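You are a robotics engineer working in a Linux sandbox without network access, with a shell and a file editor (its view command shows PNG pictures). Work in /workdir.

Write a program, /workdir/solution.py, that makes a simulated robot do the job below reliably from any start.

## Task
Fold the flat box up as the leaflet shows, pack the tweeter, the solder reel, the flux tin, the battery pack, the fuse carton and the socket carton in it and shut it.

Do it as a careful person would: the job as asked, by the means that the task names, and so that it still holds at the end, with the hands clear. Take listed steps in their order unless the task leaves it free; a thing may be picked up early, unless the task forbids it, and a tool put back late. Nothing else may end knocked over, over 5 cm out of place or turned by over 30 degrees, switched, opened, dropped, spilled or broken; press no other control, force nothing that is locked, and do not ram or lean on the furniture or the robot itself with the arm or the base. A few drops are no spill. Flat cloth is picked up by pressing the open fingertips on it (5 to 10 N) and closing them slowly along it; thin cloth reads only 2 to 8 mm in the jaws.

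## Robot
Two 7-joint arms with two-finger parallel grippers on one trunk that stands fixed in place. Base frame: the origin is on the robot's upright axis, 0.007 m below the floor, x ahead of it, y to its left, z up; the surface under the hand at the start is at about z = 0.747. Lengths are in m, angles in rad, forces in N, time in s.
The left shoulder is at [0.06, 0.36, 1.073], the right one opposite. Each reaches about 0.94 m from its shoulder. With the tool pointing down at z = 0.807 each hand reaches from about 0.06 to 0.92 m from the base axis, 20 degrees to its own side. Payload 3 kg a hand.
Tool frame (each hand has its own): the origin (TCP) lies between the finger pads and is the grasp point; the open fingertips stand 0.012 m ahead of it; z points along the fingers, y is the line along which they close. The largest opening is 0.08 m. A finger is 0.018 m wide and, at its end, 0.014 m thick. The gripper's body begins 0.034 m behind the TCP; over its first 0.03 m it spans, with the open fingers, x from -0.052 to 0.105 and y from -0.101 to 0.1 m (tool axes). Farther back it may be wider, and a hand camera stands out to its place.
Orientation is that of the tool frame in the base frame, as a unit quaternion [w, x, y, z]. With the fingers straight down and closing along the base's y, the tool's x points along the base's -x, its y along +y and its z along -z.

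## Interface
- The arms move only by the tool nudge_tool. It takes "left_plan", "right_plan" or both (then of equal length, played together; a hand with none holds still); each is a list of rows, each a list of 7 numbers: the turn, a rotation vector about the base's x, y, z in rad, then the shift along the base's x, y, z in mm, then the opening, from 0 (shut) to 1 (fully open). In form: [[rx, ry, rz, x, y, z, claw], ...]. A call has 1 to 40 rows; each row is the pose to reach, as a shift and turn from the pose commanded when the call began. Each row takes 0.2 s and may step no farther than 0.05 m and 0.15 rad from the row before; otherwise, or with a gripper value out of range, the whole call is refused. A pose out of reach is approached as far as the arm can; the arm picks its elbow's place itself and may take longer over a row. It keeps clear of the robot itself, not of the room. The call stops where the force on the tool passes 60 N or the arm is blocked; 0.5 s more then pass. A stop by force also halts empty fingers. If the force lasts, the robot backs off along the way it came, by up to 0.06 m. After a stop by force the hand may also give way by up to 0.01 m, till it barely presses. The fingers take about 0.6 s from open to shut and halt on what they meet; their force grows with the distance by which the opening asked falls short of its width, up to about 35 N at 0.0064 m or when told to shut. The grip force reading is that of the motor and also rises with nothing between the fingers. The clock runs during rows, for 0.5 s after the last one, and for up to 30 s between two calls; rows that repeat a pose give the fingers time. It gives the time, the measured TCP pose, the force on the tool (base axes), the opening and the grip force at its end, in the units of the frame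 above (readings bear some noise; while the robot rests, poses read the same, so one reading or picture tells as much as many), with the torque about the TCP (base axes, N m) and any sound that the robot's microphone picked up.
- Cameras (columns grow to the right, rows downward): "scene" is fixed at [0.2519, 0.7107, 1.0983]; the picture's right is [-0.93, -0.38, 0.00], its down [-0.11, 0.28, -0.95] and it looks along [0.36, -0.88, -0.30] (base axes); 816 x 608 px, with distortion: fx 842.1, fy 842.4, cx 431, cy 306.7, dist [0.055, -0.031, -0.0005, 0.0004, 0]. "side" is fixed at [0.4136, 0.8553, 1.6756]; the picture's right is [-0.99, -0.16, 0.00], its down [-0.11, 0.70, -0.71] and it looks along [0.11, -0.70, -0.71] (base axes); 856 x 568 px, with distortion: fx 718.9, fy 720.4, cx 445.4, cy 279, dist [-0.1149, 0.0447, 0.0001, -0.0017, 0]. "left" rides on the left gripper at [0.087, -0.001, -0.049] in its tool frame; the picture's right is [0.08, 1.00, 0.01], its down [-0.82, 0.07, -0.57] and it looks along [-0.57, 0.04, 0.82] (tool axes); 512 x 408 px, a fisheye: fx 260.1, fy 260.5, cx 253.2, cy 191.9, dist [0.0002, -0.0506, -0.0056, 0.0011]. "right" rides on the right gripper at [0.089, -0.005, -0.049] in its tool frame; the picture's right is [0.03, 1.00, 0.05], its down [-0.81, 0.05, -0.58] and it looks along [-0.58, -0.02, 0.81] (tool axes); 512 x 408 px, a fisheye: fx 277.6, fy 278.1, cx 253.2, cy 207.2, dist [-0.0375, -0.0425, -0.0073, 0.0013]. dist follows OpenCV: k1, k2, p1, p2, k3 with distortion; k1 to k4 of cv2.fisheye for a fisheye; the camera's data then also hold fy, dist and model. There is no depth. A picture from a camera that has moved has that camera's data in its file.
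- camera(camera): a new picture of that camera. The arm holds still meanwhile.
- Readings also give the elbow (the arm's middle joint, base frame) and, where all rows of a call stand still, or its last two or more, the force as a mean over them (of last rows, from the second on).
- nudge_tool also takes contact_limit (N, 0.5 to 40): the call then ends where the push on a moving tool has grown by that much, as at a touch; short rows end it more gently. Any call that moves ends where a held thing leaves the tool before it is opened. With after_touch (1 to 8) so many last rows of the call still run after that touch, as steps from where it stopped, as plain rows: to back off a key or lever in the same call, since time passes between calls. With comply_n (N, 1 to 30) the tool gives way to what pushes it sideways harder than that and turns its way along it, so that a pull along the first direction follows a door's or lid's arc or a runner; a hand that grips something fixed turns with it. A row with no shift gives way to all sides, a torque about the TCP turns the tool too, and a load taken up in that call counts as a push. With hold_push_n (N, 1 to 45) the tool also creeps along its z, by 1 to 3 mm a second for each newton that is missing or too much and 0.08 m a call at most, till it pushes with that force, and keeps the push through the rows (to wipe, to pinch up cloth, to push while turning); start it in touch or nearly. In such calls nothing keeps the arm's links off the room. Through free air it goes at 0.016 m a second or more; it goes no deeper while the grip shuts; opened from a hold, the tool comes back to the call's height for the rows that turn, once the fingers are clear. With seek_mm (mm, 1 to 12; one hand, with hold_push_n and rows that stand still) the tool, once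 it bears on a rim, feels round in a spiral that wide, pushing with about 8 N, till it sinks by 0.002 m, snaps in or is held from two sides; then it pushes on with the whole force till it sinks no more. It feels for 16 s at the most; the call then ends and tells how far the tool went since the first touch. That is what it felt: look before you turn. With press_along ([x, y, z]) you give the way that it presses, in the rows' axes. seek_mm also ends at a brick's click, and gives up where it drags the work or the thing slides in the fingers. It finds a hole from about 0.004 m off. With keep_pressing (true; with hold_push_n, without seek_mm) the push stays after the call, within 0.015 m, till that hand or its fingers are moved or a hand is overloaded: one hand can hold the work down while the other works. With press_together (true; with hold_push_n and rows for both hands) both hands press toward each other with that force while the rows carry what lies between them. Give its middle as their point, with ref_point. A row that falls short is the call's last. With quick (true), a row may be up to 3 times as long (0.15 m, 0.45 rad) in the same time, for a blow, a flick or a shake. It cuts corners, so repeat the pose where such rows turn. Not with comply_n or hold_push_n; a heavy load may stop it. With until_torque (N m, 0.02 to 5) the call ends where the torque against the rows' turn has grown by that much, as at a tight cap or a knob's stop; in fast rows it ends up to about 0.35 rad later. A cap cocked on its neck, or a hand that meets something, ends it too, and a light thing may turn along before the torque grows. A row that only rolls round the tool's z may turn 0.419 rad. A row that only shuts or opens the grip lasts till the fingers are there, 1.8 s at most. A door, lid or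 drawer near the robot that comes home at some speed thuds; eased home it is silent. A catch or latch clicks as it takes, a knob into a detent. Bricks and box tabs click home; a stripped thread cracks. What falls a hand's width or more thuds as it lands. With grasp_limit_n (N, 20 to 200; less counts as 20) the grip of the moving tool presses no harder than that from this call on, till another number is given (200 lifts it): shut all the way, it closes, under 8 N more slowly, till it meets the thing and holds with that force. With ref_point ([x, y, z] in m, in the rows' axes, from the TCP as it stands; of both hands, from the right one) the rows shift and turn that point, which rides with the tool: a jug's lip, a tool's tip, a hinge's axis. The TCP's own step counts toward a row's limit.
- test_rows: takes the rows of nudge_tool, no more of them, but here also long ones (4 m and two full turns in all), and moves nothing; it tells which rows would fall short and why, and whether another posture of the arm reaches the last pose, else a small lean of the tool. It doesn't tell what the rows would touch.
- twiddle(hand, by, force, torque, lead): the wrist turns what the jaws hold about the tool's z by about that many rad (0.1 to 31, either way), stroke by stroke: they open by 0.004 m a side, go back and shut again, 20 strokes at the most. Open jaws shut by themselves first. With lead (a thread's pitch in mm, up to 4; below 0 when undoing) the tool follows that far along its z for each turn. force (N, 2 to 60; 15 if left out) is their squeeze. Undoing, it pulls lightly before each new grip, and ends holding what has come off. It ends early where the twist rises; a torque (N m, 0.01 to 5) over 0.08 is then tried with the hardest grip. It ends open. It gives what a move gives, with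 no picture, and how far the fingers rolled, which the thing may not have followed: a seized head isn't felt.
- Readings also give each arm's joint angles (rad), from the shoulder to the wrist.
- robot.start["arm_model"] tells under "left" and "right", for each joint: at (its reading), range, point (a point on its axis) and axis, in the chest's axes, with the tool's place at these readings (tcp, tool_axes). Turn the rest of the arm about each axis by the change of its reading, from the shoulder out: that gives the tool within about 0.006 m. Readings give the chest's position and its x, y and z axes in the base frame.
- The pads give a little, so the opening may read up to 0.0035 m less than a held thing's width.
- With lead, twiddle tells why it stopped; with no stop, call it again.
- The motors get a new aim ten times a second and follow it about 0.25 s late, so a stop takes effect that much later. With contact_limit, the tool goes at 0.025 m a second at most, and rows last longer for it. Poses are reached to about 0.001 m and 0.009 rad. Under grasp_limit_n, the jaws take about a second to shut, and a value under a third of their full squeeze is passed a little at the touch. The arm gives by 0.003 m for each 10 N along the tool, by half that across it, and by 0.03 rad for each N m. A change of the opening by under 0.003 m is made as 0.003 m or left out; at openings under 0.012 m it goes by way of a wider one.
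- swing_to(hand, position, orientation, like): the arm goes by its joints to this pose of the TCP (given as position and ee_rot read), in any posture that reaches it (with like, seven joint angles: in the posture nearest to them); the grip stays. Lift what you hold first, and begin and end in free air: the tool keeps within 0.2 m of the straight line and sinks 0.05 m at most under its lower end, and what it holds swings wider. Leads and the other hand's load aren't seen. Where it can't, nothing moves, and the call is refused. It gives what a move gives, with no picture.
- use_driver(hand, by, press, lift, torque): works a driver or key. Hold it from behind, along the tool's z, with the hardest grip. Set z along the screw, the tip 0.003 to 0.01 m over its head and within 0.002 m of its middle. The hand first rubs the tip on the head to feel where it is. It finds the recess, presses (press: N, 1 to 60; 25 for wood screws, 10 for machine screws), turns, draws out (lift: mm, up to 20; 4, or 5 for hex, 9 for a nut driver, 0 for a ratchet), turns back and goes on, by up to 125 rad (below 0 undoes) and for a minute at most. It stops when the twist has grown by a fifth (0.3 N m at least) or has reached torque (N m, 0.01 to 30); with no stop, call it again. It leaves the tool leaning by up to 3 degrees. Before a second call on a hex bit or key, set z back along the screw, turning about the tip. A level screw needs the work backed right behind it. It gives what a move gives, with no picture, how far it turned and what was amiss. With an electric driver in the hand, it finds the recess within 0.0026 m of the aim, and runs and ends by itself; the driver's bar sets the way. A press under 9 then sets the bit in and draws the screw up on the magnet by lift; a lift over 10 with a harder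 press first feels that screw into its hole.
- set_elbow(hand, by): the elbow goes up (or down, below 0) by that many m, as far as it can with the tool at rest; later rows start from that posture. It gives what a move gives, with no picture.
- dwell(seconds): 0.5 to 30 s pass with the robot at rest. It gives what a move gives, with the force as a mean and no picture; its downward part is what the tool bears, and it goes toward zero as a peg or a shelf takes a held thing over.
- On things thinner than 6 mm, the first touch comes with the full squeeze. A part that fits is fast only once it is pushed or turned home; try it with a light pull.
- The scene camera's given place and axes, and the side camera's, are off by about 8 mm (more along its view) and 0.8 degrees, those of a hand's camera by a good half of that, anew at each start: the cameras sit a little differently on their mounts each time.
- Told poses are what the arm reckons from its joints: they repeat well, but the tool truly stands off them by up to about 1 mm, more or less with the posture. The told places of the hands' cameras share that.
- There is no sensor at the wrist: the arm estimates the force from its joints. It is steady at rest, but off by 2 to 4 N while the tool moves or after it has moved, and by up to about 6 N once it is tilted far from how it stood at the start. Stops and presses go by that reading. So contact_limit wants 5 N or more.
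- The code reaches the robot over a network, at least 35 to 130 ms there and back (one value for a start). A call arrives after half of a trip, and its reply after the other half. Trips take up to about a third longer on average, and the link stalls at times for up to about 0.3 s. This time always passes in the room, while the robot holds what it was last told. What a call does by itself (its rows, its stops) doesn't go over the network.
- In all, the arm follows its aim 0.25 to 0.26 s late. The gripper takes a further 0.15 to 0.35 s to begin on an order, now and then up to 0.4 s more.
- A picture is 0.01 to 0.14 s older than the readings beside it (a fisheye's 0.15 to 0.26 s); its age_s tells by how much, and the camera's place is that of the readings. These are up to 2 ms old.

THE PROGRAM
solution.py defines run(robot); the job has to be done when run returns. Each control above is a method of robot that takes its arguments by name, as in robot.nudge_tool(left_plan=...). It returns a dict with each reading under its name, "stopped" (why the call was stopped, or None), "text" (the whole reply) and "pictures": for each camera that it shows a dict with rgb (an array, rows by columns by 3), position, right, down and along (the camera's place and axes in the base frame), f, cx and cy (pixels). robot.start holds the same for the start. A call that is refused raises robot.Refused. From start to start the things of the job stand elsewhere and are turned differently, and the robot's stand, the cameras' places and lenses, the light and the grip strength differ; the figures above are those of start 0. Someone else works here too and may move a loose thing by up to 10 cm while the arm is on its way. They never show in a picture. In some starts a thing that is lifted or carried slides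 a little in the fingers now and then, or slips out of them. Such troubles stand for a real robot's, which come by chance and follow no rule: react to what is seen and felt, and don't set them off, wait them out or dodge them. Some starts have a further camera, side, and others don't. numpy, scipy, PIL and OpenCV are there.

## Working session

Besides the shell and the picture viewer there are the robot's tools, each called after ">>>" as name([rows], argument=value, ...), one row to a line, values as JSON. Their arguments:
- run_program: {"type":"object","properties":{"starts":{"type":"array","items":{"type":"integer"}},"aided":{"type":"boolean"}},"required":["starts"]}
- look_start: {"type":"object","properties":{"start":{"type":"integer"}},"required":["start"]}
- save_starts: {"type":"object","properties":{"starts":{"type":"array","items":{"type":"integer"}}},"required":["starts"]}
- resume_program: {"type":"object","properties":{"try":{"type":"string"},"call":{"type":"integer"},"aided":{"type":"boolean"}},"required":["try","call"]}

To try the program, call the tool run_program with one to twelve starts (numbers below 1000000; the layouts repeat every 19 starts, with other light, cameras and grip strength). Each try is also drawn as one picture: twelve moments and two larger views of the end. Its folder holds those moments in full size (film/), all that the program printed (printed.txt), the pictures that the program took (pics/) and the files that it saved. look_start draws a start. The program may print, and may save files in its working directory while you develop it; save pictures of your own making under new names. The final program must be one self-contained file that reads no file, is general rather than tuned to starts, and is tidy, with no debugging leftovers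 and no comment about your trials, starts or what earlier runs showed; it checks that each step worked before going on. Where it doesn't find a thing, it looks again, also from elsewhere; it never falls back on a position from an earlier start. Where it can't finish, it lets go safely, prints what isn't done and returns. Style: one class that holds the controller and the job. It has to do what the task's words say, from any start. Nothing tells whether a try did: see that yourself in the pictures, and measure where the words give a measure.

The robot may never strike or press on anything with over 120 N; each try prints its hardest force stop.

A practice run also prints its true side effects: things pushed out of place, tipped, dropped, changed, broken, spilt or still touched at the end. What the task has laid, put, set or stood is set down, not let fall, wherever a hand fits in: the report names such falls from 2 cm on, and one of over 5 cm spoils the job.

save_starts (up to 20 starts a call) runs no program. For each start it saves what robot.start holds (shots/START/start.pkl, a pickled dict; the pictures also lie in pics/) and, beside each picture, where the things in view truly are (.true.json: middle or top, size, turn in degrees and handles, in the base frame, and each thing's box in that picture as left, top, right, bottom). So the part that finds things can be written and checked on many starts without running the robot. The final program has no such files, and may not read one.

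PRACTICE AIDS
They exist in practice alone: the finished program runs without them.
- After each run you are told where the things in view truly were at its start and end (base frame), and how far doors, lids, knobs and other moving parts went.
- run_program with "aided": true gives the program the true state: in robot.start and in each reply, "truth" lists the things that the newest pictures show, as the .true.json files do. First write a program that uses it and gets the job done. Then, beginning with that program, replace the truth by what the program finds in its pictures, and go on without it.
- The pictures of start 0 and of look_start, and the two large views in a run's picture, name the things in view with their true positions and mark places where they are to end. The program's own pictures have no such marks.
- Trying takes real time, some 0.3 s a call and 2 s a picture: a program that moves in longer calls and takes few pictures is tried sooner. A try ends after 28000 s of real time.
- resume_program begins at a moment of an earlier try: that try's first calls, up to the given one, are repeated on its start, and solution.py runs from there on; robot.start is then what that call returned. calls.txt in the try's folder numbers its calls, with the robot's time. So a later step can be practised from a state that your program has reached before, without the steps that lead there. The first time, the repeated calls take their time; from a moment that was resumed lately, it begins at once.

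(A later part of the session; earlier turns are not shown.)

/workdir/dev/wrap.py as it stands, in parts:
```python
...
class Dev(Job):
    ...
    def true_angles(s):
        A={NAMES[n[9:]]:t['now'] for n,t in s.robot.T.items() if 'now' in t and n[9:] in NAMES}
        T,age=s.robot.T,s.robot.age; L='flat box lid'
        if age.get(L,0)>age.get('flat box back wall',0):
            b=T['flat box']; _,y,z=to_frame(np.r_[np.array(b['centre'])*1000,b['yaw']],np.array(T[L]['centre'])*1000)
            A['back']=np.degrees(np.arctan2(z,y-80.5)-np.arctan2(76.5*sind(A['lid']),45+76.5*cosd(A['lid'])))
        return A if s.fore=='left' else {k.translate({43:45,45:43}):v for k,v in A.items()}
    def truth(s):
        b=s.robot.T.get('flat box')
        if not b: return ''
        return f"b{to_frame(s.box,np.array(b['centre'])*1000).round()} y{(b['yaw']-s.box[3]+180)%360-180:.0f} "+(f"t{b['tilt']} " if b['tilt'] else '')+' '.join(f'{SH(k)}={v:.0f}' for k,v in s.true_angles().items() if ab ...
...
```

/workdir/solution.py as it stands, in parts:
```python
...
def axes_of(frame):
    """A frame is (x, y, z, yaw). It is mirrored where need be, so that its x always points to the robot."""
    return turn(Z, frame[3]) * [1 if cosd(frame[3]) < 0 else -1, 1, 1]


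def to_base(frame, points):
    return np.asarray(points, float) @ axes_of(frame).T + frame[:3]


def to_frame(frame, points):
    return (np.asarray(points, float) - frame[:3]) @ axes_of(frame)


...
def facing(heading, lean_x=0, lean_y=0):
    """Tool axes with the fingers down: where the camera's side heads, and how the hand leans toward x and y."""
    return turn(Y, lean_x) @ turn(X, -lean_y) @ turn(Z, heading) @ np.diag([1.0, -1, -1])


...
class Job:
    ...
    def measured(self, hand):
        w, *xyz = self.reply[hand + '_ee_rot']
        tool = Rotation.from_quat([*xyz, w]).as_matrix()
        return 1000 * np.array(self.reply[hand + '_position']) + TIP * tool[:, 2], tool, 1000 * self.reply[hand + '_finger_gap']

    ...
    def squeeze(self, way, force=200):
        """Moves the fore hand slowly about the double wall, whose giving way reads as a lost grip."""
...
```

View /workdir/dev/end150.png

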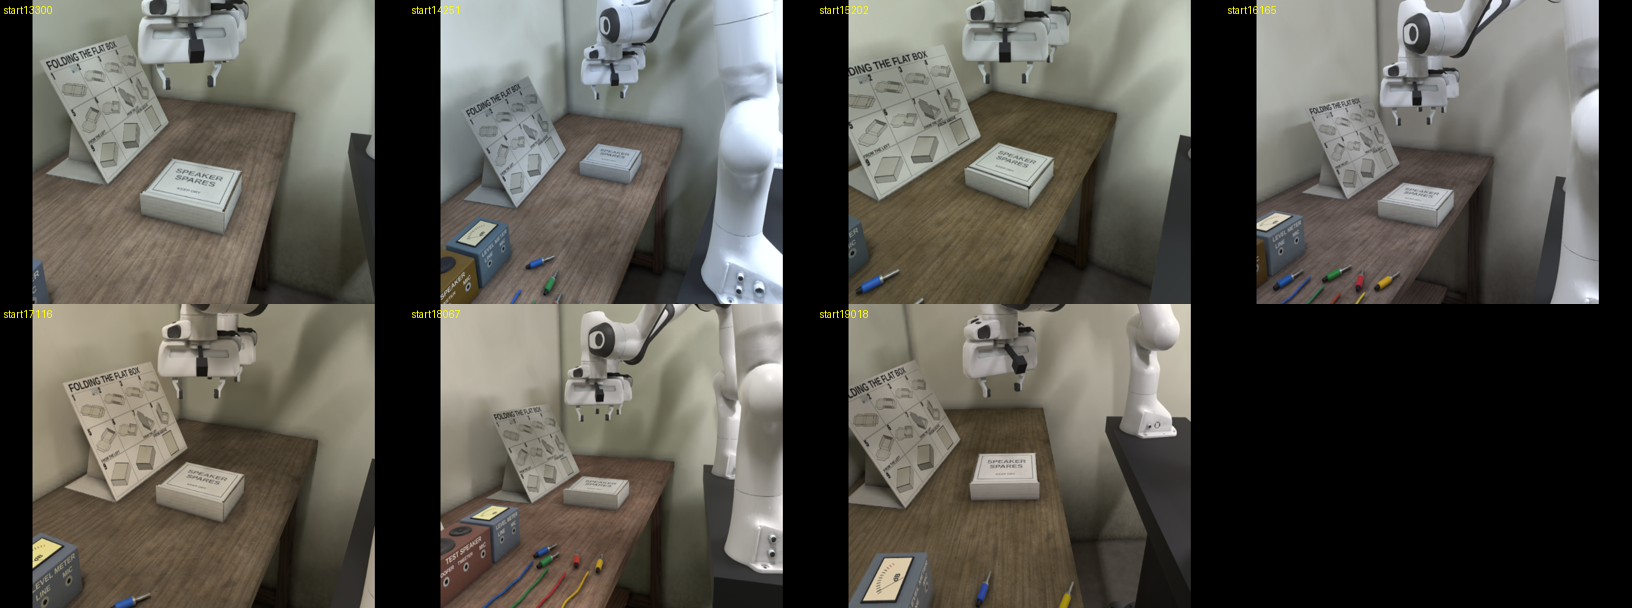

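```bash
cd /workdir && sed -n 1040,1275p solution.py; sed -n 1425,1465p solution.py
```

```text
        cells = np.int32(np.round((self.obstacles(name) - CELLS[0, 0])[:, :2] / CELL))
        taken[tuple(np.clip(cells, 0, np.array(taken.shape) - 1).T)] = True
        reach, home = from_shoulder(hand, CELLS)
        spare = np.min([CELL * ndimage.distance_transform_edt(~taken) - 62,
                        CELL * ndimage.distance_transform_edt(self.heights < TALL) - 130,
                        -to_frame(self.bench, CELLS)[..., 0] - 55, 760 - reach, reach - 330], axis=0)
        tip, tool, _ = self.aim[hand]
        cost = apart(CELLS, tip) - 30 * np.minimum(spare, 0) + 1e4 * self.in_the_way(CELLS, 44)
        cost += sum(500 * (apart(CELLS, other[0]) < 60) for other in self.balked)
        best = np.unravel_index(cost.argmin(), cost.shape)
        pitch = np.degrees(np.arcsin(tool[2, 0]))
        self.carry(hand, name, (CELLS[best] + tip[2] * Z, turn(Z, home[best]) @ facing(0, -pitch), 0))

    def slide_box(self):
        """Slides the box to its station: by the front wall once that stands, before that between a finger at each end."""
        def beside(off, up=0):
            return {hand: pusher(0, finger=np.sign(y))(abs(y) + off, up + max(1, .6 + 9 * abs(sind(sways[hand]))), NARROW, 4, sways[hand])
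                    for hand, y in ends.items()}

        self.make_room()
        self.inspect()
        if (abs(self.box - self.station) < [8, 15, 9, 3]).all():
            return True
        if self.clicks:
            hold = {self.fore: on_front_wall()}
            self.grip_front_wall()
        else:
            ends = {self.fore: -177, self.aft: 319}
            sways = {hand: np.interp(from_shoulder(hand, to_base(self.box, y * Y))[0], (280, 400, 700), (16, 0, -10)) for hand, y in ends.items()}
            hold = beside(-2.5)
            self.come_down(beside(8, 4))
            self.work({hand: [beside(8)[hand], hold[hand]] for hand in HANDS}, 4)
        frames = np.linspace(self.box, self.station, 21)
        try:
            self.move({hand: [pose_to_base(frame, pose) for frame in frames] for hand, pose in hold.items()}, 10, contact_limit=40)
            self.box = frames[-1]
        finally:
            if self.aft in hold:
                self.part_hands(*np.outer([15, -15], unit(self.aim[self.fore][0] - self.aim[self.aft][0])))
        self.rise()

    def move_back(self):
        """Moves the packed box to where a hand has room to lean toward the robot."""
        self.station = min((self.station + [by, 0, 0, 0] for by in (0, *range(20, 130, 10))),
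                           key=lambda place: abs(place[0] - 560) + self.clutter(place, *SHUTTING_ZONES))
        return self.slide_box()

    # ------------------------------------------------------------ folding

    def pin(self, hand, pose, force=20):
        """Holds the box down, with fingertips that touch it in this pose."""
        self.come_down({hand: raised(pose, 5)})
        unloaded = self.reply[hand + '_contact_force'][2]
        self.work({hand: [raised(pose, -9)]}, 4)
        missing = force + unloaded - self.reply[hand + '_contact_force'][2]
        if missing > 3:
            self.work({hand: [raised(pose, -9 - min(missing / 1.7, 8))]}, 4)

    def expect(self, spans):
        """Notes the shapes that a fold toward these spans may leave."""
        self.outcomes = [{name: (1 - share) * self.angles[name] + share * np.mean(span) for name, span in spans.items()} for share in (.5, .8, 1)]

    def crease(self, spans, fold, *arguments):
        """Makes a fold, till its creases are seen to rest within these spans."""
        self.inspect()
        made, self.made = self.made, False
        if made and all(low < self.angles[name] < high for name, (low, high) in spans.items()):
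            self.outcomes = []
            return True
        self.keep_station()
        self.expect(spans)
        fold(*arguments)
        self.made = True

    def keep_station(self):
        self.make_room()
        self.inspect()
        if self.off_station():
            self.achieve('moving the box within reach', self.slide_box)

    def raise_edge(self, hand, pose, crease, length, top=48, tilt=3):
        """Walks a flat panel's edge up the back of a finger, and swings the panel up by it.

        Short panels need a firm push, which is gauged by how far the arm flexes.
        """
        edge, flex = crease + length, np.clip(280 / length, 3, 5.5)
        bite = 2 * flex
        self.come_down({hand: pose(edge + 8, 4, NARROW)})
        self.work({hand: [pose(edge + 8, -1, NARROW, 4, 0), pose(edge - 6, -1, NARROW, 4, 0), pose(edge - 6, 2, NARROW, 0, 0)]}, 4)
        for _ in range(3 if length < 50 else 2):
            self.work({hand: [pose(edge - bite + abs(twist) / 10, 2, NARROW, sway=sway + tilt, twist=twist) for sway, twist in WALK]})
            bite += np.clip(2 * (flex - apart(self.measured(hand)[0], self.aim[hand][0])), 0, flex / 2)
        arc = [pose(crease + length * cosd(angle) - np.interp(angle, (20, 48), (bite, 7.5)),
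                    max(2, length * sind(angle) - 6 - length / 45), NARROW, sway=0)
               for angle in (0, 14, *range(20, top, 10), top)]
        self.work({hand: arc}, max(3, length / 14))

    def side_pusher(self, hand, y, stagger=0, swivel=0):
        """The left hand takes the near side and the right hand the far one; they lean apart, for their wrists to pass."""
        mirror, s = (1 if each == 'left' else -1 for each in (self.fore, hand))
        return pusher(mirror * (swivel - 90 * s), (y - mirror * s * stagger) * Y, mirror, -13)

    def fold_side(self, s, y, crease, length):
        """Folds up a side wall or a wing with one hand, while the other holds the blank down across from it."""
        hand, other = HANDS[::s]
        push, hold = self.side_pusher(hand, y, 28), self.side_pusher(other, y, 48, 20)(52, CARD + 1, lean=2.5)
        ready = {each: [self.side_pusher(each, y, 70)(135 - gap / 2, 90, gap)] for each, gap in ((hand, NARROW), (other, WIDE))}
        self.work(ready)
        for each in HANDS:
            self.tuck_elbow(each)
        self.pin(other, hold, 28)
        self.raise_edge(hand, push, crease, length, tilt=-3)
        self.spread(hand)
        self.work({hand: [push(crease + 33, length - 14, NARROW)] * 3}, 8)
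        self.work({hand: [push(crease + 35, 55, NARROW)] + ready[hand], other: [raised(hold, 55)] + ready[other]}, 20)

    def set_sides(self):
        """Bends both side walls far over, so that they spring back upright."""
        push = {hand: self.side_pusher(hand, 0) for hand in HANDS}
        self.come_down({hand: pose(139, 25, NARROW) for hand, pose in push.items()})
        self.work({hand: [pose(120, 26, NARROW), pose(88, 26)] for hand, pose in push.items()}, 5)
        self.work({hand: [pose(*on_face(96.5, 36, angle), lean=-6) for angle in (135, 144, 153)] for hand, pose in push.items()}, 5)
        self.wait(4)
        self.work({hand: [pose(76, 52, lean=-6), pose(90, 95)] for hand, pose in push.items()}, 10)

    def pin_floor(self, force=20):
        self.pin(self.aft, (np.array([0, 60, CARD + 2]), facing(90, 0, 14), WIDE), force)

    def pin_front_wall(self, x):
        self.pin(self.fore, (np.array([x, -78, 50]), facing(-90, 0, -14), WIDE))

    def grip_front_wall(self):
        self.come_down({self.fore: opened(on_front_wall(), 30)})
        self.work({self.fore: [on_front_wall()] * 4}, grasp_limit_n=25)
        if not 5 < self.measured(self.fore)[2] < 14:
            raise RuntimeError('the front wall was missed')

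    def fold_ear(self, name, top):
        """Swings an ear in with the shut fingers, far enough that it springs back square."""
        s, end, _ = np.sign(CREASES[name][0])
        hand = self.fore if end < 0 else self.aft
        hinge = np.array([s * (98.5 - 1.5 * end), end * 78.4, 24])

        def pose(angle, off=0):
            along, behind = np.array([-s * sind(angle), end * cosd(angle), 0]), np.array([s * cosd(angle), end * sind(angle), 0])
            off += 4.5 + 11 * abs(cosd(angle)) + 6 * abs(sind(angle))
            return hinge + 42 * along + off * behind, facing(90 * end, 0, 10 * end), 0

        self.keep_station()
        if end < 0:
            self.pin_floor()
        else:
            self.pin_front_wall(-20 * s)
        self.come_down({hand: pose(0, 8)})
        self.work({hand: [pose(angle) for angle in np.linspace(0, top, 11)]}, 12)
        self.wait(4)
        self.work({hand: [pose(angle) for angle in np.linspace(top, 70, 5)] + [raised(pose(70), 60)]}, 20)
        self.rise()
        view, = self.look_from({hand: pose_to_base(self.box, ((60 * s, 100 * end, 135), facing(90 * end, 0, 10 * end), WIDE))})
        self.angles[name] = ear_angle(view, self.box, self.angles, name)
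        return self.angles[name] > top / 2

    def lock_front(self):
        """The front wall is locked once both of its tabs have clicked, and it is felt to stand after it was let go."""
        if self.clicks > 1:
            self.angles, self.outcomes = {**self.angles, **dict.fromkeys(LATCHED, 89.0)}, []
            self.inspect()
            self.grip_front_wall()
            self.rise()
            return True
        self.inspect()
        if self.outcomes and not self.clicks:
            self.unfold_front()
        self.keep_station()
        self.fold_front()

    def unfold_front(self):
        """Lays a front wall that has sprung back flat again, for a fresh start."""
        self.pin_floor()
        way = [(np.array([0, y, z]), facing(0), WIDE) for y, z in ((-88, 42), (-155, 38), (-180, 25), (-195, 12), (-200, 1))]
        self.come_down({self.fore: way[0]})
        self.work({self.fore: way}, 5)
        self.wait(4)
        self.rise()
        self.angles.update(front=0.0, top=0.0, inner=0.0)
        self.clicks, self.outcomes = 0, []

    def fold_front(self):
        """Raises the front wall and rolls the inner wall over the ears."""
        push = pusher(0, finger=-1)
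        self.pin_floor(25)
        self.expect(LATCHED)
        self.raise_edge(self.fore, push, 81.5, 95.5, 68)
        for out, z, lean in ((79, 86, 0), (63, 84, 0), (53, 75, 0), (52, 66, -4), (48, 57, -8), (46, 49, -10), (47, 40, -8)):
            self.work({self.fore: [push(out, z, lean=lean)] * 3}, 6)
        self.work({self.aft: [((0, 60, 20), facing(90, 0, 14), WIDE), ((0, 200, 100), facing(90), WIDE)]}, 15)
        for out, z, lean in ((52, 34, -5), (50, 20, 0), (54, 9, 0), (58, 5, 0)):
            self.squeeze([push(out - FINGER, z, 84.5 - out, lean)])
        for _ in range(ATTEMPTS):
            self.press_tabs()
            if self.clicks > 1:
                break
        free = np.array([0, -78, 13]), facing(0, -15), WIDE
        self.squeeze([free] * 3 + [raised(free, 25)])
        self.rise()

    def press_tabs(self):
        """Squeezes the double wall shut, in several bites if its tabs drag, and presses them home with the palm.

        Firm jaws hold the tabs over their slots; jaws that only just touch let them slide all the way in.
        """
        def palm(z, gap):
            return (0, -78, z), facing(0, -15), gap

        low = (0, -78, 6.5), facing(0), 0
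        for _ in range(12):
            self.squeeze([low] * 6)
            thickness = self.measured(self.fore)[2]
            self.squeeze([opened(low, thickness + 4)] * 3)
            if thickness < 10:
                break
        for gap in (0, thickness):
            self.squeeze([palm(10, thickness + 4)] * 3)
            self.squeeze([palm(9, gap)] * 6, 20)
            for z in (3, -2, -5, -7, -9):
                if self.reply[self.fore + '_contact_force'][2] < 39:
                    self.squeeze([palm(z, gap)], 20)
            self.squeeze([palm(5, gap)], 20)
        self.squeeze([palm(11, 13), opened(low, 13)])

    def squeeze(self, way, force=200):
        """Moves the fore hand slowly about the double wall, whose giving way reads as a lost grip."""
        for _ in range(3):
            try:
                return self.work({self.fore: way}, 4, grasp_limit_n=force)
            except RuntimeError as stop:
        self.work({self.aft: [astride_back_wall(93)]}, 4)
        self.wait(4)
        self.proud = self.measured(self.aft)[0][2] - self.box[2] - astride_back_wall(90)[0][2]
        self.work({self.aft: [astride_back_wall(85), astride_back_wall(80, 100)]}, 4)
        self.rise()

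    # ------------------------------------------------------------ the job

    def steps(self):
        return [('finding the box', self.survey),
                ('moving the box within reach', self.slide_box),
                ('folding the near side', self.crease, {'side+': (33, 70)}, self.fold_side, 1, 0, 96.5, 45.5),
                ('folding the far side', self.crease, {'side-': (33, 70)}, self.fold_side, -1, 0, 96.5, 45.5),
                ('setting the sides upright', self.crease, UPRIGHT, self.set_sides),
                ('folding the near front ear', self.fold_ear, 'front ear+', 138),
                ('folding the far front ear', self.fold_ear, 'front ear-', 138),
                ('locking the front wall', self.lock_front),
                ('folding the near back ear', self.fold_ear, 'back ear+', 157),
                ('folding the far back ear', self.fold_ear, 'back ear-', 157),
                ('raising the back wall', self.crease, {'back': (25, 70), 'lid': (-10, 45)}, self.fold_back),
                ('laying out the lid', self.crease, {'back': (-10, 16), 'lid': (-6, 22)}, self.lay_out_lid),
                ('folding the near wing', self.crease, {'wing+': (40, 72)}, self.fold_side, 1, 220, 92, 38),
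                ('folding the far wing', self.crease, {'wing-': (40, 72)}, self.fold_side, -1, 220, 92, 38),
                ('folding the flap', self.crease, {'flap': (40, 100)}, self.fold_flap),
                ('packing the parts', self.pack),
                ('moving the box back', self.move_back),
                ('shutting the lid', self.shut)]

    def run(self):
        steps = self.steps()
        for k, step in enumerate(steps):
            try:
                self.achieve(*step)
            except TimeoutError as failure:
                self.back_off()
                return print(f'Gave up {failure}. Not done:', ', '.join(task for task, *_ in steps[k:]))
        print('The box is folded, packed and shut.')


def run(robot):
    Job(robot).run()
```

```bash
cd /workdir && ls -t dev | head -30; cat dev/driver.py; sed -n 628,800p solution.py; sed -n 1275,1282p solution.py
```

```text
end150.png
a.png
sol_149.py
job_ctx18b.py
job.py
geo.py
sol_148.py
job_ctx18a.py
__pycache__
t62.py
ex5.py
ex4.py
T
job_ctx17b.py
job_ctx17a.py
q.py
job_ctx16b.py
H
q3.py
q2.py
ex3.py
job_ctx16a.py
tw5.py
tw4.py
tw3.py
tw2.py
tw.pkl
tw.py
hc.py
tl.py
import sys; sys.path.insert(0,'/workdir/dev')
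from wrap import *
def run(robot):
    j=Dev(robot)
    try:
        j.go(0,1); print(j.bench,j.station); j.go(1)
    except (RuntimeError,TimeoutError) as e: print(e)
SLOTS = {'tweeter': (0, 42, 0), 'solder reel': (-50, 40, -35), 'flux tin': (50, 40, 35),
         'battery pack': (2, -22, 0), 'fuse carton': (58, -22, 0), 'socket carton': (-57, -22, 0)}


class Job:
    """Folds the box, packs it and shuts it. Lengths are in mm and angles in degrees.

    In the box's frame, y points to the lid and x to the robot. The fore hand is the one at the front wall,
    the aft hand the one at the lid. A step that goes wrong raises RuntimeError.
    """

    def __init__(self, robot):
        self.robot, self.reply, self.arms = robot, robot.start, robot.start['arm_model']
        self.aim = {hand: self.measured(hand) for hand in HANDS}
        self.clicks, self.proud, self.loose = 0, np.inf, tuple(PARTS)
        self.made = self.hindered = False
        self.seats = {hand: np.zeros(6) for hand in HANDS}
        self.whites = {hand: np.ones(3) for hand in HANDS}
        self.fore, self.aft = HANDS
        self.box, self.bench = IN_REACH.copy(), TIGHT_BENCH
        self.station = self.wood = self.heights = None
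        self.angles = dict.fromkeys(PANELS, 0.0)
        self.views, self.balked, self.outcomes, self.parts = [], [], [], {}
        self.vantages = cycle((0, 60, 120))

    # ------------------------------------------------------------ controller

    def measured(self, hand):
        w, *xyz = self.reply[hand + '_ee_rot']
        tool = Rotation.from_quat([*xyz, w]).as_matrix()
        return 1000 * np.array(self.reply[hand + '_position']) + TIP * tool[:, 2], tool, 1000 * self.reply[hand + '_finger_gap']

    def move(self, ways, step=40, **options):
        """Takes the hands, in time with each other, through their poses in the base frame; step is a row's length."""
        rows, last, self.views = [], self.aim, []
        for k in range(max(map(len, ways.values()))):
            goal = {hand: way[min(k, len(way) - 1)] for hand, way in ways.items()}
            count = max(max(np.linalg.norm(goal[hand][0] - last[hand][0]) / step,
                            np.linalg.norm(turn_between(last[hand], goal[hand])) / .145) for hand in ways)
            rows += [{hand: blend(last[hand], goal[hand], share) for hand in ways}
                     for share in np.linspace(0, 1, int(count - 1e-6) + 2)[1:]]
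            last = goal
        while rows:
            count = self.safe_count(rows[:40])
            part, rows = rows[:count], rows[count:]
            plans = {hand + '_plan': [np.r_[turn_between(self.aim[hand], row[hand]), tcp_of(row[hand]) - tcp_of(self.aim[hand]),
                                            np.clip(row[hand][2] / WIDE, 0, 1)].tolist() for row in part] for hand in ways}
            self.reply = self.robot.nudge_tool(**plans, **options)
            self.aim.update(part[-1])
            self.clicks += sum(line.count('click') for line in self.reply['text'].splitlines() if line.startswith('heard'))
            if self.reply['stopped'] or 'out of reach' in self.reply['text']:
                self.aim = {hand: opened(self.measured(hand), self.aim[hand][2]) for hand in HANDS}
                raise RuntimeError(self.reply['stopped'] or 'out of reach')

    def work(self, ways, step=40, **options):
        """As move, with the poses in the box's frame."""
        self.move({hand: [pose_to_base(self.box, pose) for pose in way] for hand, way in ways.items()}, step, **options)

    def off_wall(self, elbow):
        return -to_frame(self.bench, elbow)[1]

    def elbow_room(self):
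        return self.off_wall(1000 * np.array(self.reply['right_elbow']))

    def safe_count(self, rows):
        """How many of these rows can be played before the right elbow, which drifts as its hand moves, may near the wall."""
        drifts = np.maximum.accumulate([elbow_drift(self.aim['right'], row.get('right', self.aim['right'])) for row in rows])
        if drifts[-1] > max(self.elbow_room() - 140, 5) and self.elbow_room() < 175:
            self.tuck_elbow('right', .05)
        return max(1, np.sum(drifts <= max(self.elbow_room() - 140, 5)))

    def lower(self, poses):
        """Lowers the hands to their poses, feeling for anything in the way."""
        self.move({hand: [raised(pose, 28)] for hand, pose in poses.items()}, 11)
        self.move({hand: [pose] for hand, pose in poses.items()}, 5, contact_limit=12)

    def hover(self, poses):
        """Brings the hands over their poses, clear of the work."""
        self.move({hand: [raised(pose, self.box[2] + 95 - pose[0][2])] for hand, pose in poses.items()})
        for hand in poses:
            self.tuck_elbow(hand)

    def come_down(self, poses):
        """Brings the hands from above to these poses in the box's frame."""
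        poses = {hand: pose_to_base(self.box, pose) for hand, pose in poses.items()}
        self.hover(poses)
        self.hindered = True
        self.lower(poses)
        self.hindered = False

    def rise(self):
        """Lets go and lifts both hands straight up, clear of the work."""
        self.move({hand: [raised(opened(pose, min(self.measured(hand)[2] + 10, WIDE)), by)
                          for by in (0, 0, 0, max(self.box[2] + 110 - pose[0][2], 0))]
                   for hand, pose in self.aim.items()}, 12, grasp_limit_n=200)

    def part_hands(self, *shifts):
        """Frees what is clamped between the fore hand and the aft hand."""
        self.move({hand: [shifted(self.aim[hand], by)] for hand, by in zip((self.fore, self.aft), shifts)}, 8)

    def spread(self, hand):
        self.move({hand: [opened(self.aim[hand], WIDE)] * 6})

    def tuck_elbow(self, hand, tolerance=.3):
        """In free air, brings an elbow back to where it keeps off the other arm and the wall; in stages, lest the hand stray."""
        def misfit(angles):
            *points, elbow = arm_points(self.arms[hand], angles)
            return np.r_[(points - held).ravel(), (angles - plain)[:5:2],
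                         (elbow[1] - ELBOW_Y[hand]) / 100, min(self.off_wall(elbow) - 200, 0) / 30]

        joints = np.array(self.reply[hand + '_joint angles'])
        held, plain = arm_points(self.arms[hand], joints)[:3], np.array([.2, .4, .1, 2.2, 0, .6, joints[6]])
        goal = least_squares(misfit, plain, ftol=1e-3).x
        *xyz, w = Rotation.from_matrix(self.aim[hand][1]).as_quat().tolist()
        for like in np.linspace(joints, goal, int((abs(goal - joints).max() - tolerance) / .45 + 2))[1:]:
            self.reply = self.robot.swing_to(hand=hand, position=(tcp_of(self.aim[hand]) / 1000).tolist(),
                                             orientation=[w, *xyz], like=like.tolist())

    def load(self):
        """How hard the hands bear down."""
        return sum(self.reply[hand + '_contact_force'][2] for hand in HANDS)

    def wait(self, seconds):
        self.reply = self.robot.dwell(seconds=seconds)

    def achieve(self, task, step, *arguments):
        """Repeats a step, which looks before it acts, till it finds that nothing is left for it to do."""
        for _ in range(ATTEMPTS):
            try:
                if step(*arguments):
                    return
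            except (RuntimeError, ValueError, cv2.error, self.robot.Refused) as setback:
                print(f'Setback in {task}: {setback}')
                self.back_off()
        raise TimeoutError(task)

    def back_off(self):
        with suppress(RuntimeError, self.robot.Refused):
            self.rise()
        for hand in HANDS:
            with suppress(self.robot.Refused):
                self.tuck_elbow(hand)

    def look_from(self, poses):
        self.move({hand: [pose] * 3 for hand, pose in poses.items()})
        views = []
        for hand in poses:
            pose = self.measured(hand)
            picture = self.robot.camera(camera=hand)['pictures'][hand]
            views.append({**make_view(picture, tcp_of(pose), *pose[1:], self.seats[hand]), 'white': self.whites[hand]})
        for hand in poses:
            self.tuck_elbow(hand)
        return views

    # ------------------------------------------------------------ finding things

    def look_around(self, ahead=0):
        views = []
        for x, ys, z, heading, tilt in ((450, (400, -300), 1070, 0, 15), (600, (270, -270), 1050, 25, 20), (520, (170, -170), 1020, -65, 5)):
            views += self.look_from({hand: (np.array([x + ahead, y, z]), turn(Z, np.sign(y) * heading) @ facing(180, tilt), WIDE)
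                                     for hand, y in zip(HANDS, ys)})
        return views

    def gauge_height(self):
        """Feels for the blank's top with both hands."""
        heights = []
        poses = {self.fore: (np.array([0, -115, 14]), facing(0), 0), self.aft: (np.array([-60, 200, 14]), facing(0), 0)}
        self.come_down(poses)
        for depth in range(3, 34, 3):
            self.work({hand: [raised(pose, -depth)] for hand, pose in poses.items()})
            for hand in list(poses):
                if self.measured(hand)[0][2] > self.aim[hand][0][2] + 2.5:
                    heights.append(self.measured(hand)[0][2] - CARD)
            except RuntimeError as stop:
                if 'left the tool' not in str(stop):
                    raise

    def fold_back(self):
        """Raises the back wall. The box is tilted for a moment, for a finger to get under the flat lid's end."""
        arc = [at_lid_end(slope, 192.5, 31 - slope / 8) for slope in range(27, 118, 9)]
        self.grip_front_wall()
```

```bash
cd /workdir && awk '$2>375 && $2<470' runs/150_start13300/calls.txt | tr '\n' ';' | sed 's/ s nudge_tool//g'
```

```text
224 376.9;225 378.5;226 380.2;227 381.6;228 384.1;229 385.6;230 386.9;231 388.7;232 389.6;233 390.6;234 391.4;235 392.5;236 393.9;237 395.4;238 397.2;239 398.1;240 399.2;241 399.9;242 400.7;243 401.4;244 402.8;245 404.1;246 406.9;247 409.2;248 411.8;249 411.8 s camera;250 411.9 s camera;251 413.6 s swing_to;252 415.9;253 417.4 s swing_to;254 418.7 s swing_to;255 420.3;256 422.0;257 424.6;258 427.5;259 430.1;260 430.1 s camera;261 430.2 s camera;262 432.2 s swing_to;263 433.4 s swing_to;264 434.7 s swing_to;265 436.3 s swing_to;266 437.9;267 439.9 s swing_to;268 440.8;269 442.6;270 443.9;271 446.8;272 448.1;273 449.9;274 453.8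;275 458.4 s dwell;276 460.5;277 463.4;278 464.6;279 464.6 s camera;280 466.8;281 466.9 s camera;282 466.9 s camera;283 468.5 s swing_to;
```

```bash
cd /workdir && cat dev/wrap.py; cat dev/t62.py; cat dev/build.py; awk '$2>320 && $2<378' runs/150_start13300/calls.txt | tr '\n' ';' | sed 's/ s nudge_tool//g'
```

```text
import sys,pickle,warnings,traceback; sys.path.insert(0,'/workdir/dev'); warnings.simplefilter('ignore')
import job
from job import *
np.set_printoptions(precision=1,suppress=True,linewidth=200)
NAMES={'front wall':'front','wall top':'top','inner wall':'inner','back wall':'back','lid':'lid','lid flap':'flap'}
for a,b in(('side','side'),('front ear','front ear'),('back ear','back ear'),('lid wing','wing')): NAMES['right '+a]=b+'+'; NAMES['left '+a]=b+'-'
SH=lambda n:''.join(w[0] for w in n.split())+(n[-1] if n[-1] in'+-' else n[1])
class Proxy:
    def __init__(s,r,n): s.r=r; s.n=n; s.start=r.start; s.Refused=r.Refused; s.T={}; s.age={}; s.eat(r.start)
    def eat(s,x):
        for t in x.get('truth',[]): s.T[t['name']]=t; s.age[t['name']]=s.n
    def __getattr__(s,k):
        def f(**a):
            x=getattr(s.r,k)(**a); s.n+=1; s.eat(x)
            if 'clock' in x:
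                s.clock=x['clock']; g=sys._getframe(1)
                while g.f_code.co_name in('move','work','wait','squeeze'): g=g.f_back
                j=getattr(s,'job',None); ex=[l for l in x['text'].split('\n') if not l.startswith(('left_','right_','chest','clock','left joints','right joints','stops so far','hardest press'))]
                if ex and k!='swing_to': print('  !',s.n,g.f_code.co_name,[e[:90] for e in ex],file=open('rep.txt','a'))
                if j is not None and j.box is not None:
                    j.reply=x; t=f'{s.n} {s.clock:.0f}s {g.f_code.co_name}:{g.f_lineno}'
                    for h in HANDS:
                        if h+'_plan' in a or np.linalg.norm(x[h+'_contact_force'])>8: t+=f" {h[0]}{to_frame(j.box,j.measured(h)[0]).round()} f{(np.array(x[h+'_contact_force'])@axes_of(j.box)).round()} g{x[h+'_finger_gap']*1000:.0f}"
                    open('joints.txt','a').write(repr((s.n,g.f_code.co_name,[x[h+'_joint angles'] for h in HANDS],[x[h+'_elbow'] for h in HANDS]))+'\n')
                    open('log.txt','a').write(' '.join((t+' '+j.truth()).replace('. ',' ').replace('.]',']').split())+'\n')
            return x
        return f
class Dev(Job):
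    def __init__(s,robot,state=None,call=None):
        n=0; robot.start.setdefault('arm_model',pickle.load(open('/workdir/shots/0/start.pkl','rb'))['arm_model'])
        if state: n=int(state.split('/')[1]); D=pickle.load(open(f'/workdir/runs/{state}.pkl','rb')); fresh='left_position' in robot.start; robot.start.update({} if fresh else D['reply'])
        super().__init__(Proxy(robot,n)); s.robot.job=s; s.shown={}
        if state:
            s.clicks=D.get('heard','').count('click'); s.__dict__.update(D); s.robot.T={**D['T'],**s.robot.T}; s.robot.clock=robot.start['clock']
            s.parts={k:(p,ROUGH_SIZE if z[0]==56 else z) for k,(p,z) in s.parts.items()}
            s.views=[{**v,'rgb':np.float32(v['rgb']),'grey':np.float32(v['rgb']).mean(2)} for v in s.views]
            if call: s.robot.n=call; s.reply=robot.start; s.aim={h:s.measured(h) for h in HANDS}
    def true_angles(s):
        A={NAMES[n[9:]]:t['now'] for n,t in s.robot.T.items() if 'now' in t and n[9:] in NAMES}
        T,age=s.robot.T,s.robot.age; L='flat box lid'
        if age.get(L,0)>age.get('flat box back wall',0):
            b=T['flat box']; _,y,z=to_frame(np.r_[np.array(b['centre'])*1000,b['yaw']],np.array(T[L]['centre'])*1000)
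            A['back']=np.degrees(np.arctan2(z,y-80.5)-np.arctan2(76.5*sind(A['lid']),45+76.5*cosd(A['lid'])))
        return A if s.fore=='left' else {k.translate({43:45,45:43}):v for k,v in A.items()}
    def truth(s):
        b=s.robot.T.get('flat box')
        if not b: return ''
        return f"b{to_frame(s.box,np.array(b['centre'])*1000).round()} y{(b['yaw']-s.box[3]+180)%360-180:.0f} "+(f"t{b['tilt']} " if b['tilt'] else '')+' '.join(f'{SH(k)}={v:.0f}' for k,v in s.true_angles().items() if abs(v-s.shown.get(k,0))>1.5 and not s.shown.update({k:v}))
    def save(s,pre=''):
        D={k:v for k,v in s.__dict__.items() if k!='robot'}; D['tangles']=s.true_angles(); D['T']=dict(s.robot.T)
        D['views']=[{**v,'rgb':np.float16(v['rgb']),'grey':None} for v in s.views]
        D['reply']={k:v for k,v in s.reply.items() if k!='pictures'}
        pickle.dump(D,open(f'{pre}{s.robot.n}.pkl','wb'))
    def work(s,ways,*a,**k):
        if not getattr(s,'split',0): return super().work(ways,*a,**k)
        for i in range(0,max(map(len,ways.values())),s.split): super().work({h:w[i:i+s.split] or w[-1:] for h,w in ways.items()},*a,**k)
    def go(s,first=0,last=99):
        for k,(task,*a) in list(enumerate(s.steps()))[first:last]:
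            try: s.achieve(task,*a)
            finally: s.report(f'#{k}')
    def inspect(s,*a,**k):
        new=not s.views
        try: return super().inspect(*a,**k)
        finally:
            if new and s.views: s.save()
    def close_up(s,hand,place):
        v=super().close_up(hand,place); s.views=[v]; s.save('c'); s.views=[]; return v
    def report(s,tag):
        A=s.true_angles(); s.__dict__.setdefault('told',{})
        print(s.robot.n,f'{s.robot.clock:.0f}s',tag,'%.2f'%agreement(s.views,s.box,s.angles),' '.join(s.truth().split()),' '.join(f'{SH(k)}={v:.0f}/{s.angles[k]:.0f}' for k,v in A.items() if abs(v-s.told.get(k,0))>2.5 and not s.told.update({k:v})),file=open('rep.txt','a'))
        s.save()
import sys; sys.path.insert(0,'/workdir/dev')
from wrap import *
def t(j): j.split=1; Job.shift_hold(j)
Dev.shift_hold=t
def run(robot):
    job.ATTEMPTS=1
    j=Dev(robot,'136_start62/1479')
    try: j.go(17,18)
    except (RuntimeError,TimeoutError) as e: print(e,j.proud)
g=open('/workdir/dev/geo.py').read(); j=open('/workdir/dev/job.py').read().replace('from geo import *\n','')
open('/workdir/solution.py','w').write('"""Folds a flat mailer box as its leaflet shows, packs six parts in it and shuts it."""\n'+g.rstrip()+'\n'+j.rstrip()+'\n\n\ndef run(robot):\n    Job(robot).run()\n')
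195 323.3;196 325.0;197 325.1 s camera;198 327.3;199 327.3 s camera;200 327.4 s camera;201 329.0 s swing_to;202 330.4 s swing_to;203 333.3;204 335.8;205 337.5;206 338.9;207 339.6;208 341.8;209 343.2 s swing_to;210 344.9;211 346.7;212 348.5;213 352.5;214 356.2;215 360.8;216 362.4;217 364.0;218 365.6;219 367.1;220 368.8;221 370.2;222 371.6;223 374.7;224 376.9;
```

```bash
cd /workdir && cat > dev/t13300.py <<'E'
import sys; sys.path.insert(0,'/workdir/dev')
from wrap import *
def palm(z,gap): return (0,-78,z),facing(0,-15),gap
def setup(robot,n=230):
    j=Dev(robot); j.robot.n=n
    tip,tool,gap=j.measured('left')
    R=tool@facing(0,-15).T; yaw=np.degrees(np.arctan2(R[1,0],R[0,0]))
    j.box=np.r_[0,0,0,yaw]; j.box[:3]=tip-to_base(j.box,np.array([0,-78,10.]))
    j.safe_count=len
    print(j.box,gap)
    return j,gap-4
def say(j,tag):
    A=j.true_angles()
    print(tag,to_frame(j.box,j.measured('left')[0]),np.array(j.reply['left_contact_force'])@axes_of(j.box),'g%.1f'%j.measured('left')[2],'clk',j.clicks,[A.get(k) for k in('front','top','inner')],j.truth().split(' y')[0])
def run(robot):
    j,th=setup(robot); j.robot.camera(camera='scene'); say(j,'start')
    for rep in range(2):
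      for gap in (0,th):
        j.squeeze([palm(10,th+4)]*3); say(j,'open')
        j.squeeze([palm(9,gap)]*6,20); say(j,'grip')
        for z in (3,-2,-5,-7,-9):
            if j.reply['left_contact_force'][2]<39: j.squeeze([palm(z,gap)],20); say(j,z)
        j.squeeze([palm(5,gap)],20); say(j,'up')
E
cp dev/t13300.py solution.py
```

```text
(no output)
```

>>> resume_program(try="150_start13300", call=230, aided=true)

```text
start 13300: the simulator could not run this start; take another
```

```bash
cd /workdir && cp dev/sol_149.py solution.py
```

```text
(no output)
```

```bash
cd /workdir && ls -td runs/* | head -3; ls -la runs/151* 2>/dev/null; cat runs/151*/printed.txt 2>/dev/null; df -h /workdir | tail -1; cmp solution.py dev/sol_149.py && echo final-in-place
# wall-top angle after locking, in the aided practice runs
for d in runs/14[0-8]_start*; do [ -f $d/rep.txt ] && grep -h ' #7 ' $d/rep.txt | grep -o 'to=[0-9]*/89' | tail -1 | sed "s|^|${d#runs/} |"; done | tr '\n' ';'
```

```text
runs/151_start13300
runs/150_start17116
runs/150_start19018
total 24
drwxr-xr-x   3 agent agent  4096 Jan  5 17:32 .
drwxr-xr-x 278 agent agent 12288 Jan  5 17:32 ..
drwxr-xr-x   2 agent agent  4096 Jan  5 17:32 .link
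-rw-r--r--   1 agent agent     0 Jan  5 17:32 printed.txt
-rw-r--r--   1 agent agent  1090 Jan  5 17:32 solution.py
/dev/vda        252G   24G   58G  29% /
final-in-place
145_start25 to=89/89;145_start46 to=89/89;145_start51 to=89/89;145_start56 to=88/89;145_start62 to=89/89;145_start84 to=89/89;145_start85 to=86/89;145_start86 to=81/89;145_start87 to=84/89;145_start88 to=89/89;145_start89 to=89/89;145_start90 to=89/89;148_start108 to=89/89;148_start51 to=89/89;148_start62 to=89/89;148_start84 to=89/89;148_start90 to=89/89;148_start91 to=89/89;148_start92 to=84/89;148_start93 to=89/89;148_start94 to=81/89;148_start95 to=89/89;148_start96 to=89/89;148_start97 to=86/89;
```

```bash
cd /workdir && for d in 148_start94 145_start86 148_start92 148_start93; do echo == $d; grep -A2 "press_tabs" runs/$d/log.txt | sed 's/press_tabs:[0-9]*//; s/ r\[.*g80//' | cut -c1-110; grep click runs/$d/rep.txt | cut -c1-120|head -3; done
```

```text
== 148_start94
440 808s  l[ -1 -77 10] f[ 1 -2 7] g9 b[-2 0 1] y0 s+=88 fe+=90 to=72 in=109 s-=88
441 810s  l[ -1 -77 10] f[ 0 -1 0] g13 b[-1 1 1] y0 to=70
442 811s  l[ -1 -78 10] f[-1 -1 1] g13 b[-1 -0 1] y0
443 813s  l[ -0 -78 10] f[-2 -1 3] g9 b[-1 -0 1] y0
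444 814s  l[ -0 -78 10] f[ 5 -4 20] g9 b[-1 -0 1] y0
445 815s  l[ -1 -78 9] f[ 9 -5 30] g9 b[-1 -0 1] y0 to=80 in=100
446 815s  l[ -1 -78 8] f[ 9 -6 34] g9 b[-1 -0 1] y0
447 816s  l[ -1 -78 8] f[11 -7 40] g9 b[-1 -0 1] y0
448 817s  l[ -1 -78 7] f[-2 -1 5] g9 b[-1 -0 1] y0
449 819s  l[ -0 -78 10] f[-1 -1 0] g13 b[-0 1 1] y0 in=98
450 820s  l[ -0 -78 10] f[-1 -0 0] g9 b[-0 -0 1] y0 to=82
451 822s  l[ -1 -78 10] f[-1 -1 3] g9 b[-0 -0 1] y0
452 823s  l[ -1 -78 10] f[ 2 -3 16] g9 b[-0 -0 1] y0
453 824s  l[ -1 -78 9] f[ 6 -6 30] g9 b[-0 -0 1] y0
454 825s  l[ -1 -78 9] f[ 9 -7 38] g9 b[-0 -0 1] y0
455 826s  l[ -1 -78 9] f[11 -8 43] g9 b[-0 -0 1] y0
456 827s  l[ -1 -78 9] f[ 1 -3 14] g9 b[-0 -0 1] y0
457 828s  l[ -0 -78 7] f[-1 -1 1] g13 b[-0 -0 1] y0
458 831s fold_front:794 l[ 0 -78 38] f[-2 0 1] g80 b[-0 -0 1] y0
459 833s rise:271 l[ 0 -78 110] f[-2 -0 0] g80 b[-0 -0 1] y0
  ! 445 press_tabs ['heard: click, click']
== 145_start86
262 455s  l[ -1 -77 9] f[ 2 -0 7] g9 b[-3 1 1] y-0 in=108 to=72 s+=88 s-=88
263 457s  l[ -1 -77 9] f[0 0 1] g13 b[-3 1 1] y-0 to=70
264 458s  l[ -0 -78 10] f[ 1 0 -0] g13 b[-3 -0 1] y-0
265 460s  l[ 0 -78 9] f[1 0 0] g9 b[-3 1 1] y-0
266 461s  l[ 0 -78 9] f[ 7 -3 17] g9 b[-3 1 1] y-0
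267 462s  l[ -0 -78 9] f[12 -5 29] g9 b[-3 1 1] y-0 in=106 to=74
268 463s  l[ -0 -78 8] f[15 -6 36] g9 b[-3 1 1] y-0 in=100 to=80
269 464s  l[ -0 -78 8] f[15 -5 40] g9 b[-3 1 1] y-0
270 465s  l[ -1 -78 8] f[2 1 8] g9 b[-3 1 1] y-0
271 466s  l[ 0 -78 10] f[ 0 1 -0] g13 b[-2 -0 1] y-0 in=98
272 468s  l[ -0 -78 9] f[1 0 0] g9 b[-2 1 1] y-0 to=82
273 470s  l[ -0 -78 9] f[1 0 0] g9 b[-2 1 1] y-0
274 470s  l[ -1 -78 9] f[ 5 0 13] g9 b[-2 1 1] y-0
275 472s  l[ -1 -78 9] f[ 9 -5 27] g9 b[-2 1 1] y-0
276 472s  l[ -1 -78 9] f[11 -4 33] g9 b[-2 1 1] y-0
277 473s  l[ -1 -78 9] f[12 -4 39] g9 b[-2 1 1] y-0
278 474s  l[ -1 -78 9] f[14 -5 44] g9 b[-2 1 1] y-0
279 475s  l[ -1 -78 9] f[1 0 9] g9 b[-2 1 1] y-0
280 477s  l[ 0 -78 6] f[ 0 -0 0] g13 b[-2 1 1] y-0
281 480s fold_front:802 l[ 1 -78 38] f[ 0 1 -0] g80 b[-2 1 1] y-0
282 482s rise:279 l[ 1 -78 110] f[-0 1 -1] g80 b[-2 1 1] y-0
  ! 268 press_tabs ['heard: click, click']
== 148_start92
253 426s  l[ -0 -78 6] f[-2 -1 -2] g9 b[-1 1 1] y0 in=108 to=72 s-=88 s+=88
254 427s  l[ -0 -78 6] f[-1 -0 -1] g13 b[-1 -0 1] y0 to=70
255 428s  l[ -0 -78 10] f[-1 -0 -0] g13 b[-1 -0 1] y0
256 430s  l[ -0 -78 9] f[-0 -0 -0] g9 b[-1 1 1] y0 in=110
257 431s  l[ -1 -78 9] f[ 3 -1 15] g9 b[-2 1 1] y0
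258 432s  l[ -2 -78 8] f[ 5 -3 25] g9 b[-3 2 1] y0 in=100 to=80
259 433s  l[ -2 -78 8] f[ 7 -3 32] g9 b[-3 2 1] y0
260 434s  l[ -3 -77 7] f[ 8 -4 37] g9 b[-4 1 1] y0
261 434s  l[ -3 -77 7] f[ 8 -3 39] g9 b[-4 1 1] y0 in=98 to=83
262 436s  l[ -2 -78 7] f[-1 1 2] g9 b[-2 1 1] y0
263 437s  l[ -0 -78 10] f[-1 -1 -1] g13 b[-2 2 1] y0 in=96
264 439s  l[ -0 -78 9] f[-0 -1 -1] g9 b[-3 2 1] y0
265 440s  l[ -1 -77 9] f[ 2 -0 15] g9 b[-3 2 1] y0
266 441s  l[ -2 -77 9] f[ 4 -3 26] g9 b[-4 1 1] y0
267 442s  l[ -2 -77 9] f[ 7 -5 34] g9 b[-4 1 1] y0
268 443s  l[ -3 -76 9] f[ 7 -5 40] g9 b[-5 2 1] y0
269 444s  l[ -1 -77 9] f[-2 1 8] g9 b[-4 2 1] y0
270 445s  l[ -0 -78 6] f[-1 -1 -1] g13 b[-3 1 1] y0
271 448s fold_front:794 l[ -0 -78 38] f[-1 -0 -2] g80 b[-3 1 1] y0
272 450s rise:271 l[ 0 -78 110] f[-1 0 -1] g80 b[-3 1 1] y0
  ! 258 press_tabs ['heard: click, click']
== 148_start93
378 670s  l[ -0 -78 6] f[ 0 -1 -1] g9 b[1 1 3] y0 in=109 to=71 s-=88 s+=88
379 672s  l[ -0 -78 6] f[ 0 -1 -1] g13 b[ 1 -1 2] y0
380 673s  l[ -1 -78 10] f[-1 -0 -0] g13 b[ 1 -1 2] y0
381 675s  l[ -1 -78 9] f[-1 0 0] g9 b[1 1 2] y0
382 676s  l[ -1 -78 9] f[ 5 -2 16] g9 b[1 1 2] y0 in=106 to=75
383 677s  l[ -1 -78 7] f[ 8 -1 28] g9 b[1 1 2] y0 in=99 to=81
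384 678s  l[ -2 -78 7] f[ 8 -2 33] g9 b[1 1 2] y0
385 678s  l[ -2 -78 7] f[ 9 -3 37] g9 b[1 1 2] y0 in=94 to=86
386 679s  l[ -2 -78 6] f[11 -3 41] g9 b[1 1 2] y0 in=91 to=90
387 680s  l[ -2 -78 7] f[-1 1 5] g9 b[1 1 3] y0 t1
388 682s  l[ -0 -78 10] f[-1 0 -1] g14 b[ 3 -0 2] y0
389 684s  l[ -0 -78 10] f[ 0 -0 2] g10 b[3 1 2] y0
390 684s  l[ -1 -78 7] f[ 2 -2 10] g10 b[2 1 2] y0
391 686s  l[ -2 -78 6] f[ 6 -1 22] g10 b[2 1 2] y0
392 686s  l[ -2 -78 6] f[ 9 -3 30] g10 b[2 1 2] y0
393 687s  l[ -2 -78 6] f[10 -5 35] g10 b[2 1 2] y0
394 688s  l[ -3 -78 6] f[13 -5 40] g10 b[2 1 2] y0
395 689s  l[ -1 -78 6] f[-0 2 4] g10 b[ 3 -0 2] y0
396 691s  l[ 0 -78 6] f[ 0 1 -1] g14 b[3 1 2] y0
397 693s fold_front:794 l[ -0 -78 38] f[-1 -1 -0] g79 b[ 3 -0 2] y0
398 696s rise:271 l[ -0 -78 110] f[-0 -1 -1] g79 b[ 3 -0 2] y0
  ! 383 press_tabs ['heard: click, click']
```

```bash
cd /workdir && for d in 148_start94 145_start86 148_start92 145_start87 148_start93; do echo == $d; awk '/press_tabs/{p=1} p' runs/$d/log.txt | grep ' to=' | sed -E 's/^([0-9]+) [0-9]+s ([a-z_<>]+):.* (to=[0-9]+).*/\1 \2 \3/' | tr '\n' ';'; echo; done; ls runs/148_start94/*.pkl | tr '\n' ' ' | sed 's|runs/148_start94/||g'; grep -n "def on_front_wall" -A4 solution.py; grep -n "^PANELS\|^CARD\|^LATCHED" -A3 solution.py | head -40; sed -n 1279,1305p solution.py
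```

```text
== 148_start94
440 press_tabs to=72;441 press_tabs to=70;445 press_tabs to=80;450 press_tabs to=82;
== 145_start86
262 press_tabs to=72;263 press_tabs to=70;267 press_tabs to=74;268 press_tabs to=80;272 press_tabs to=82;
== 148_start92
253 press_tabs to=72;254 press_tabs to=70;258 press_tabs to=80;261 press_tabs to=83;
== 145_start87
421 press_tabs to=71;426 press_tabs to=80;428 press_tabs to=83;
== 148_start93
378 press_tabs to=71;382 press_tabs to=75;383 press_tabs to=81;385 press_tabs to=86;386 press_tabs to=90;539 rise to=88;
1081.pkl 1089.pkl 1102.pkl 1110.pkl 1156.pkl 1158.pkl 264.pkl 275.pkl 288.pkl 315.pkl 342.pkl 360.pkl 379.pkl 393.pkl 396.pkl 410.pkl 415.pkl 463.pkl 469.pkl 476.pkl 491.pkl 496.pkl 511.pkl 516.pkl 540.pkl 556.pkl 583.pkl 596.pkl 62.pkl 623.pkl 65.pkl 650.pkl 663.pkl 689.pkl 716.pkl 742.pkl 766.pkl 918.pkl c1078.pkl c1081.pkl c261.pkl c363.pkl c376.pkl c46.pkl c49.pkl c52.pkl c56.pkl c59.pkl c62.pkl c656.pkl c668.pkl c682.pkl c69.pkl c692.pkl c708.pkl c719.pkl c735.pkl c747.pkl c760.pkl c771.pkl c913.pkl c922.pkl 530:def on_front_wall(tilt=0):
531-    """A grip on the front wall that tilts the box over its front edge."""
532-    return -83 * Y + turn(X, tilt) @ [0, 5, 22], turn(X, tilt) @ facing(0), 0
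533-
534-
79:PANELS = cutting_plan()
80:CARD = 3.0
81-
82-
83-def edge_marks(corners, spacing=6.0):
--
618:LATCHED = dict.fromkeys(('front', 'top', 'inner', 'side+', 'side-', 'front ear+', 'front ear-'), (80, 100))
619-# how the lid may be found once it has been raised
620-LID_STATES = [{'back': back, 'lid': lid, 'flap': max(lid, 66), 'wing+': wing, 'wing-': wing}
621-              for back, lid, wing in ((8, 45, 50), (40, 12, 55), (50, 60, 45), (84, 70, 87), (90, 90, 87))]
    def fold_back(self):
        """Raises the back wall. The box is tilted for a moment, for a finger to get under the flat lid's end."""
        arc = [at_lid_end(slope, 192.5, 31 - slope / 8) for slope in range(27, 118, 9)]
        self.grip_front_wall()
        self.come_down({self.aft: pushing(330, 57, 18, -100)})
        self.work({self.fore: [on_front_wall(tilt) for tilt in range(0, 15, 2)]})
        self.work({self.aft: [pushing(295, 57, 18, -100)]}, 10)
        self.work({self.fore: [on_front_wall(tilt) for tilt in range(14, -1, -2)] + [raised(on_front_wall(), -4)]})
        self.work({self.aft: arc}, 12)
        self.work({self.aft: arc[:1:-1] + [raised(arc[2], 100)]}, 20)
        self.rise()

    def lay_out_lid(self):
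        """Lays the lid on the bench again, for its wings and flap."""
        push = pusher(0, -45 * X)
        arc = [push(radius * cosd(angle) - 25.5, CARD + radius * sind(angle)) for angle, radius in (
            (80, 212), (65, 208), (50, 200), (35, 192), (20, 190), (8, 190), (2, 190))]
        self.work({self.aft: [push(10, 255)]})
        self.pin_front_wall(0)
        self.work({self.aft: arc}, 20)
        self.work({self.aft: [push(164.5, 1)]}, 4)
        self.wait(4)
        self.work({self.aft: arc[-2:2:-1]}, 20)
        self.rise()

    def fold_flap(self):
        """Folds the lid's flap only so far that it will spring against the front wall, and so hold the lid shut."""
```

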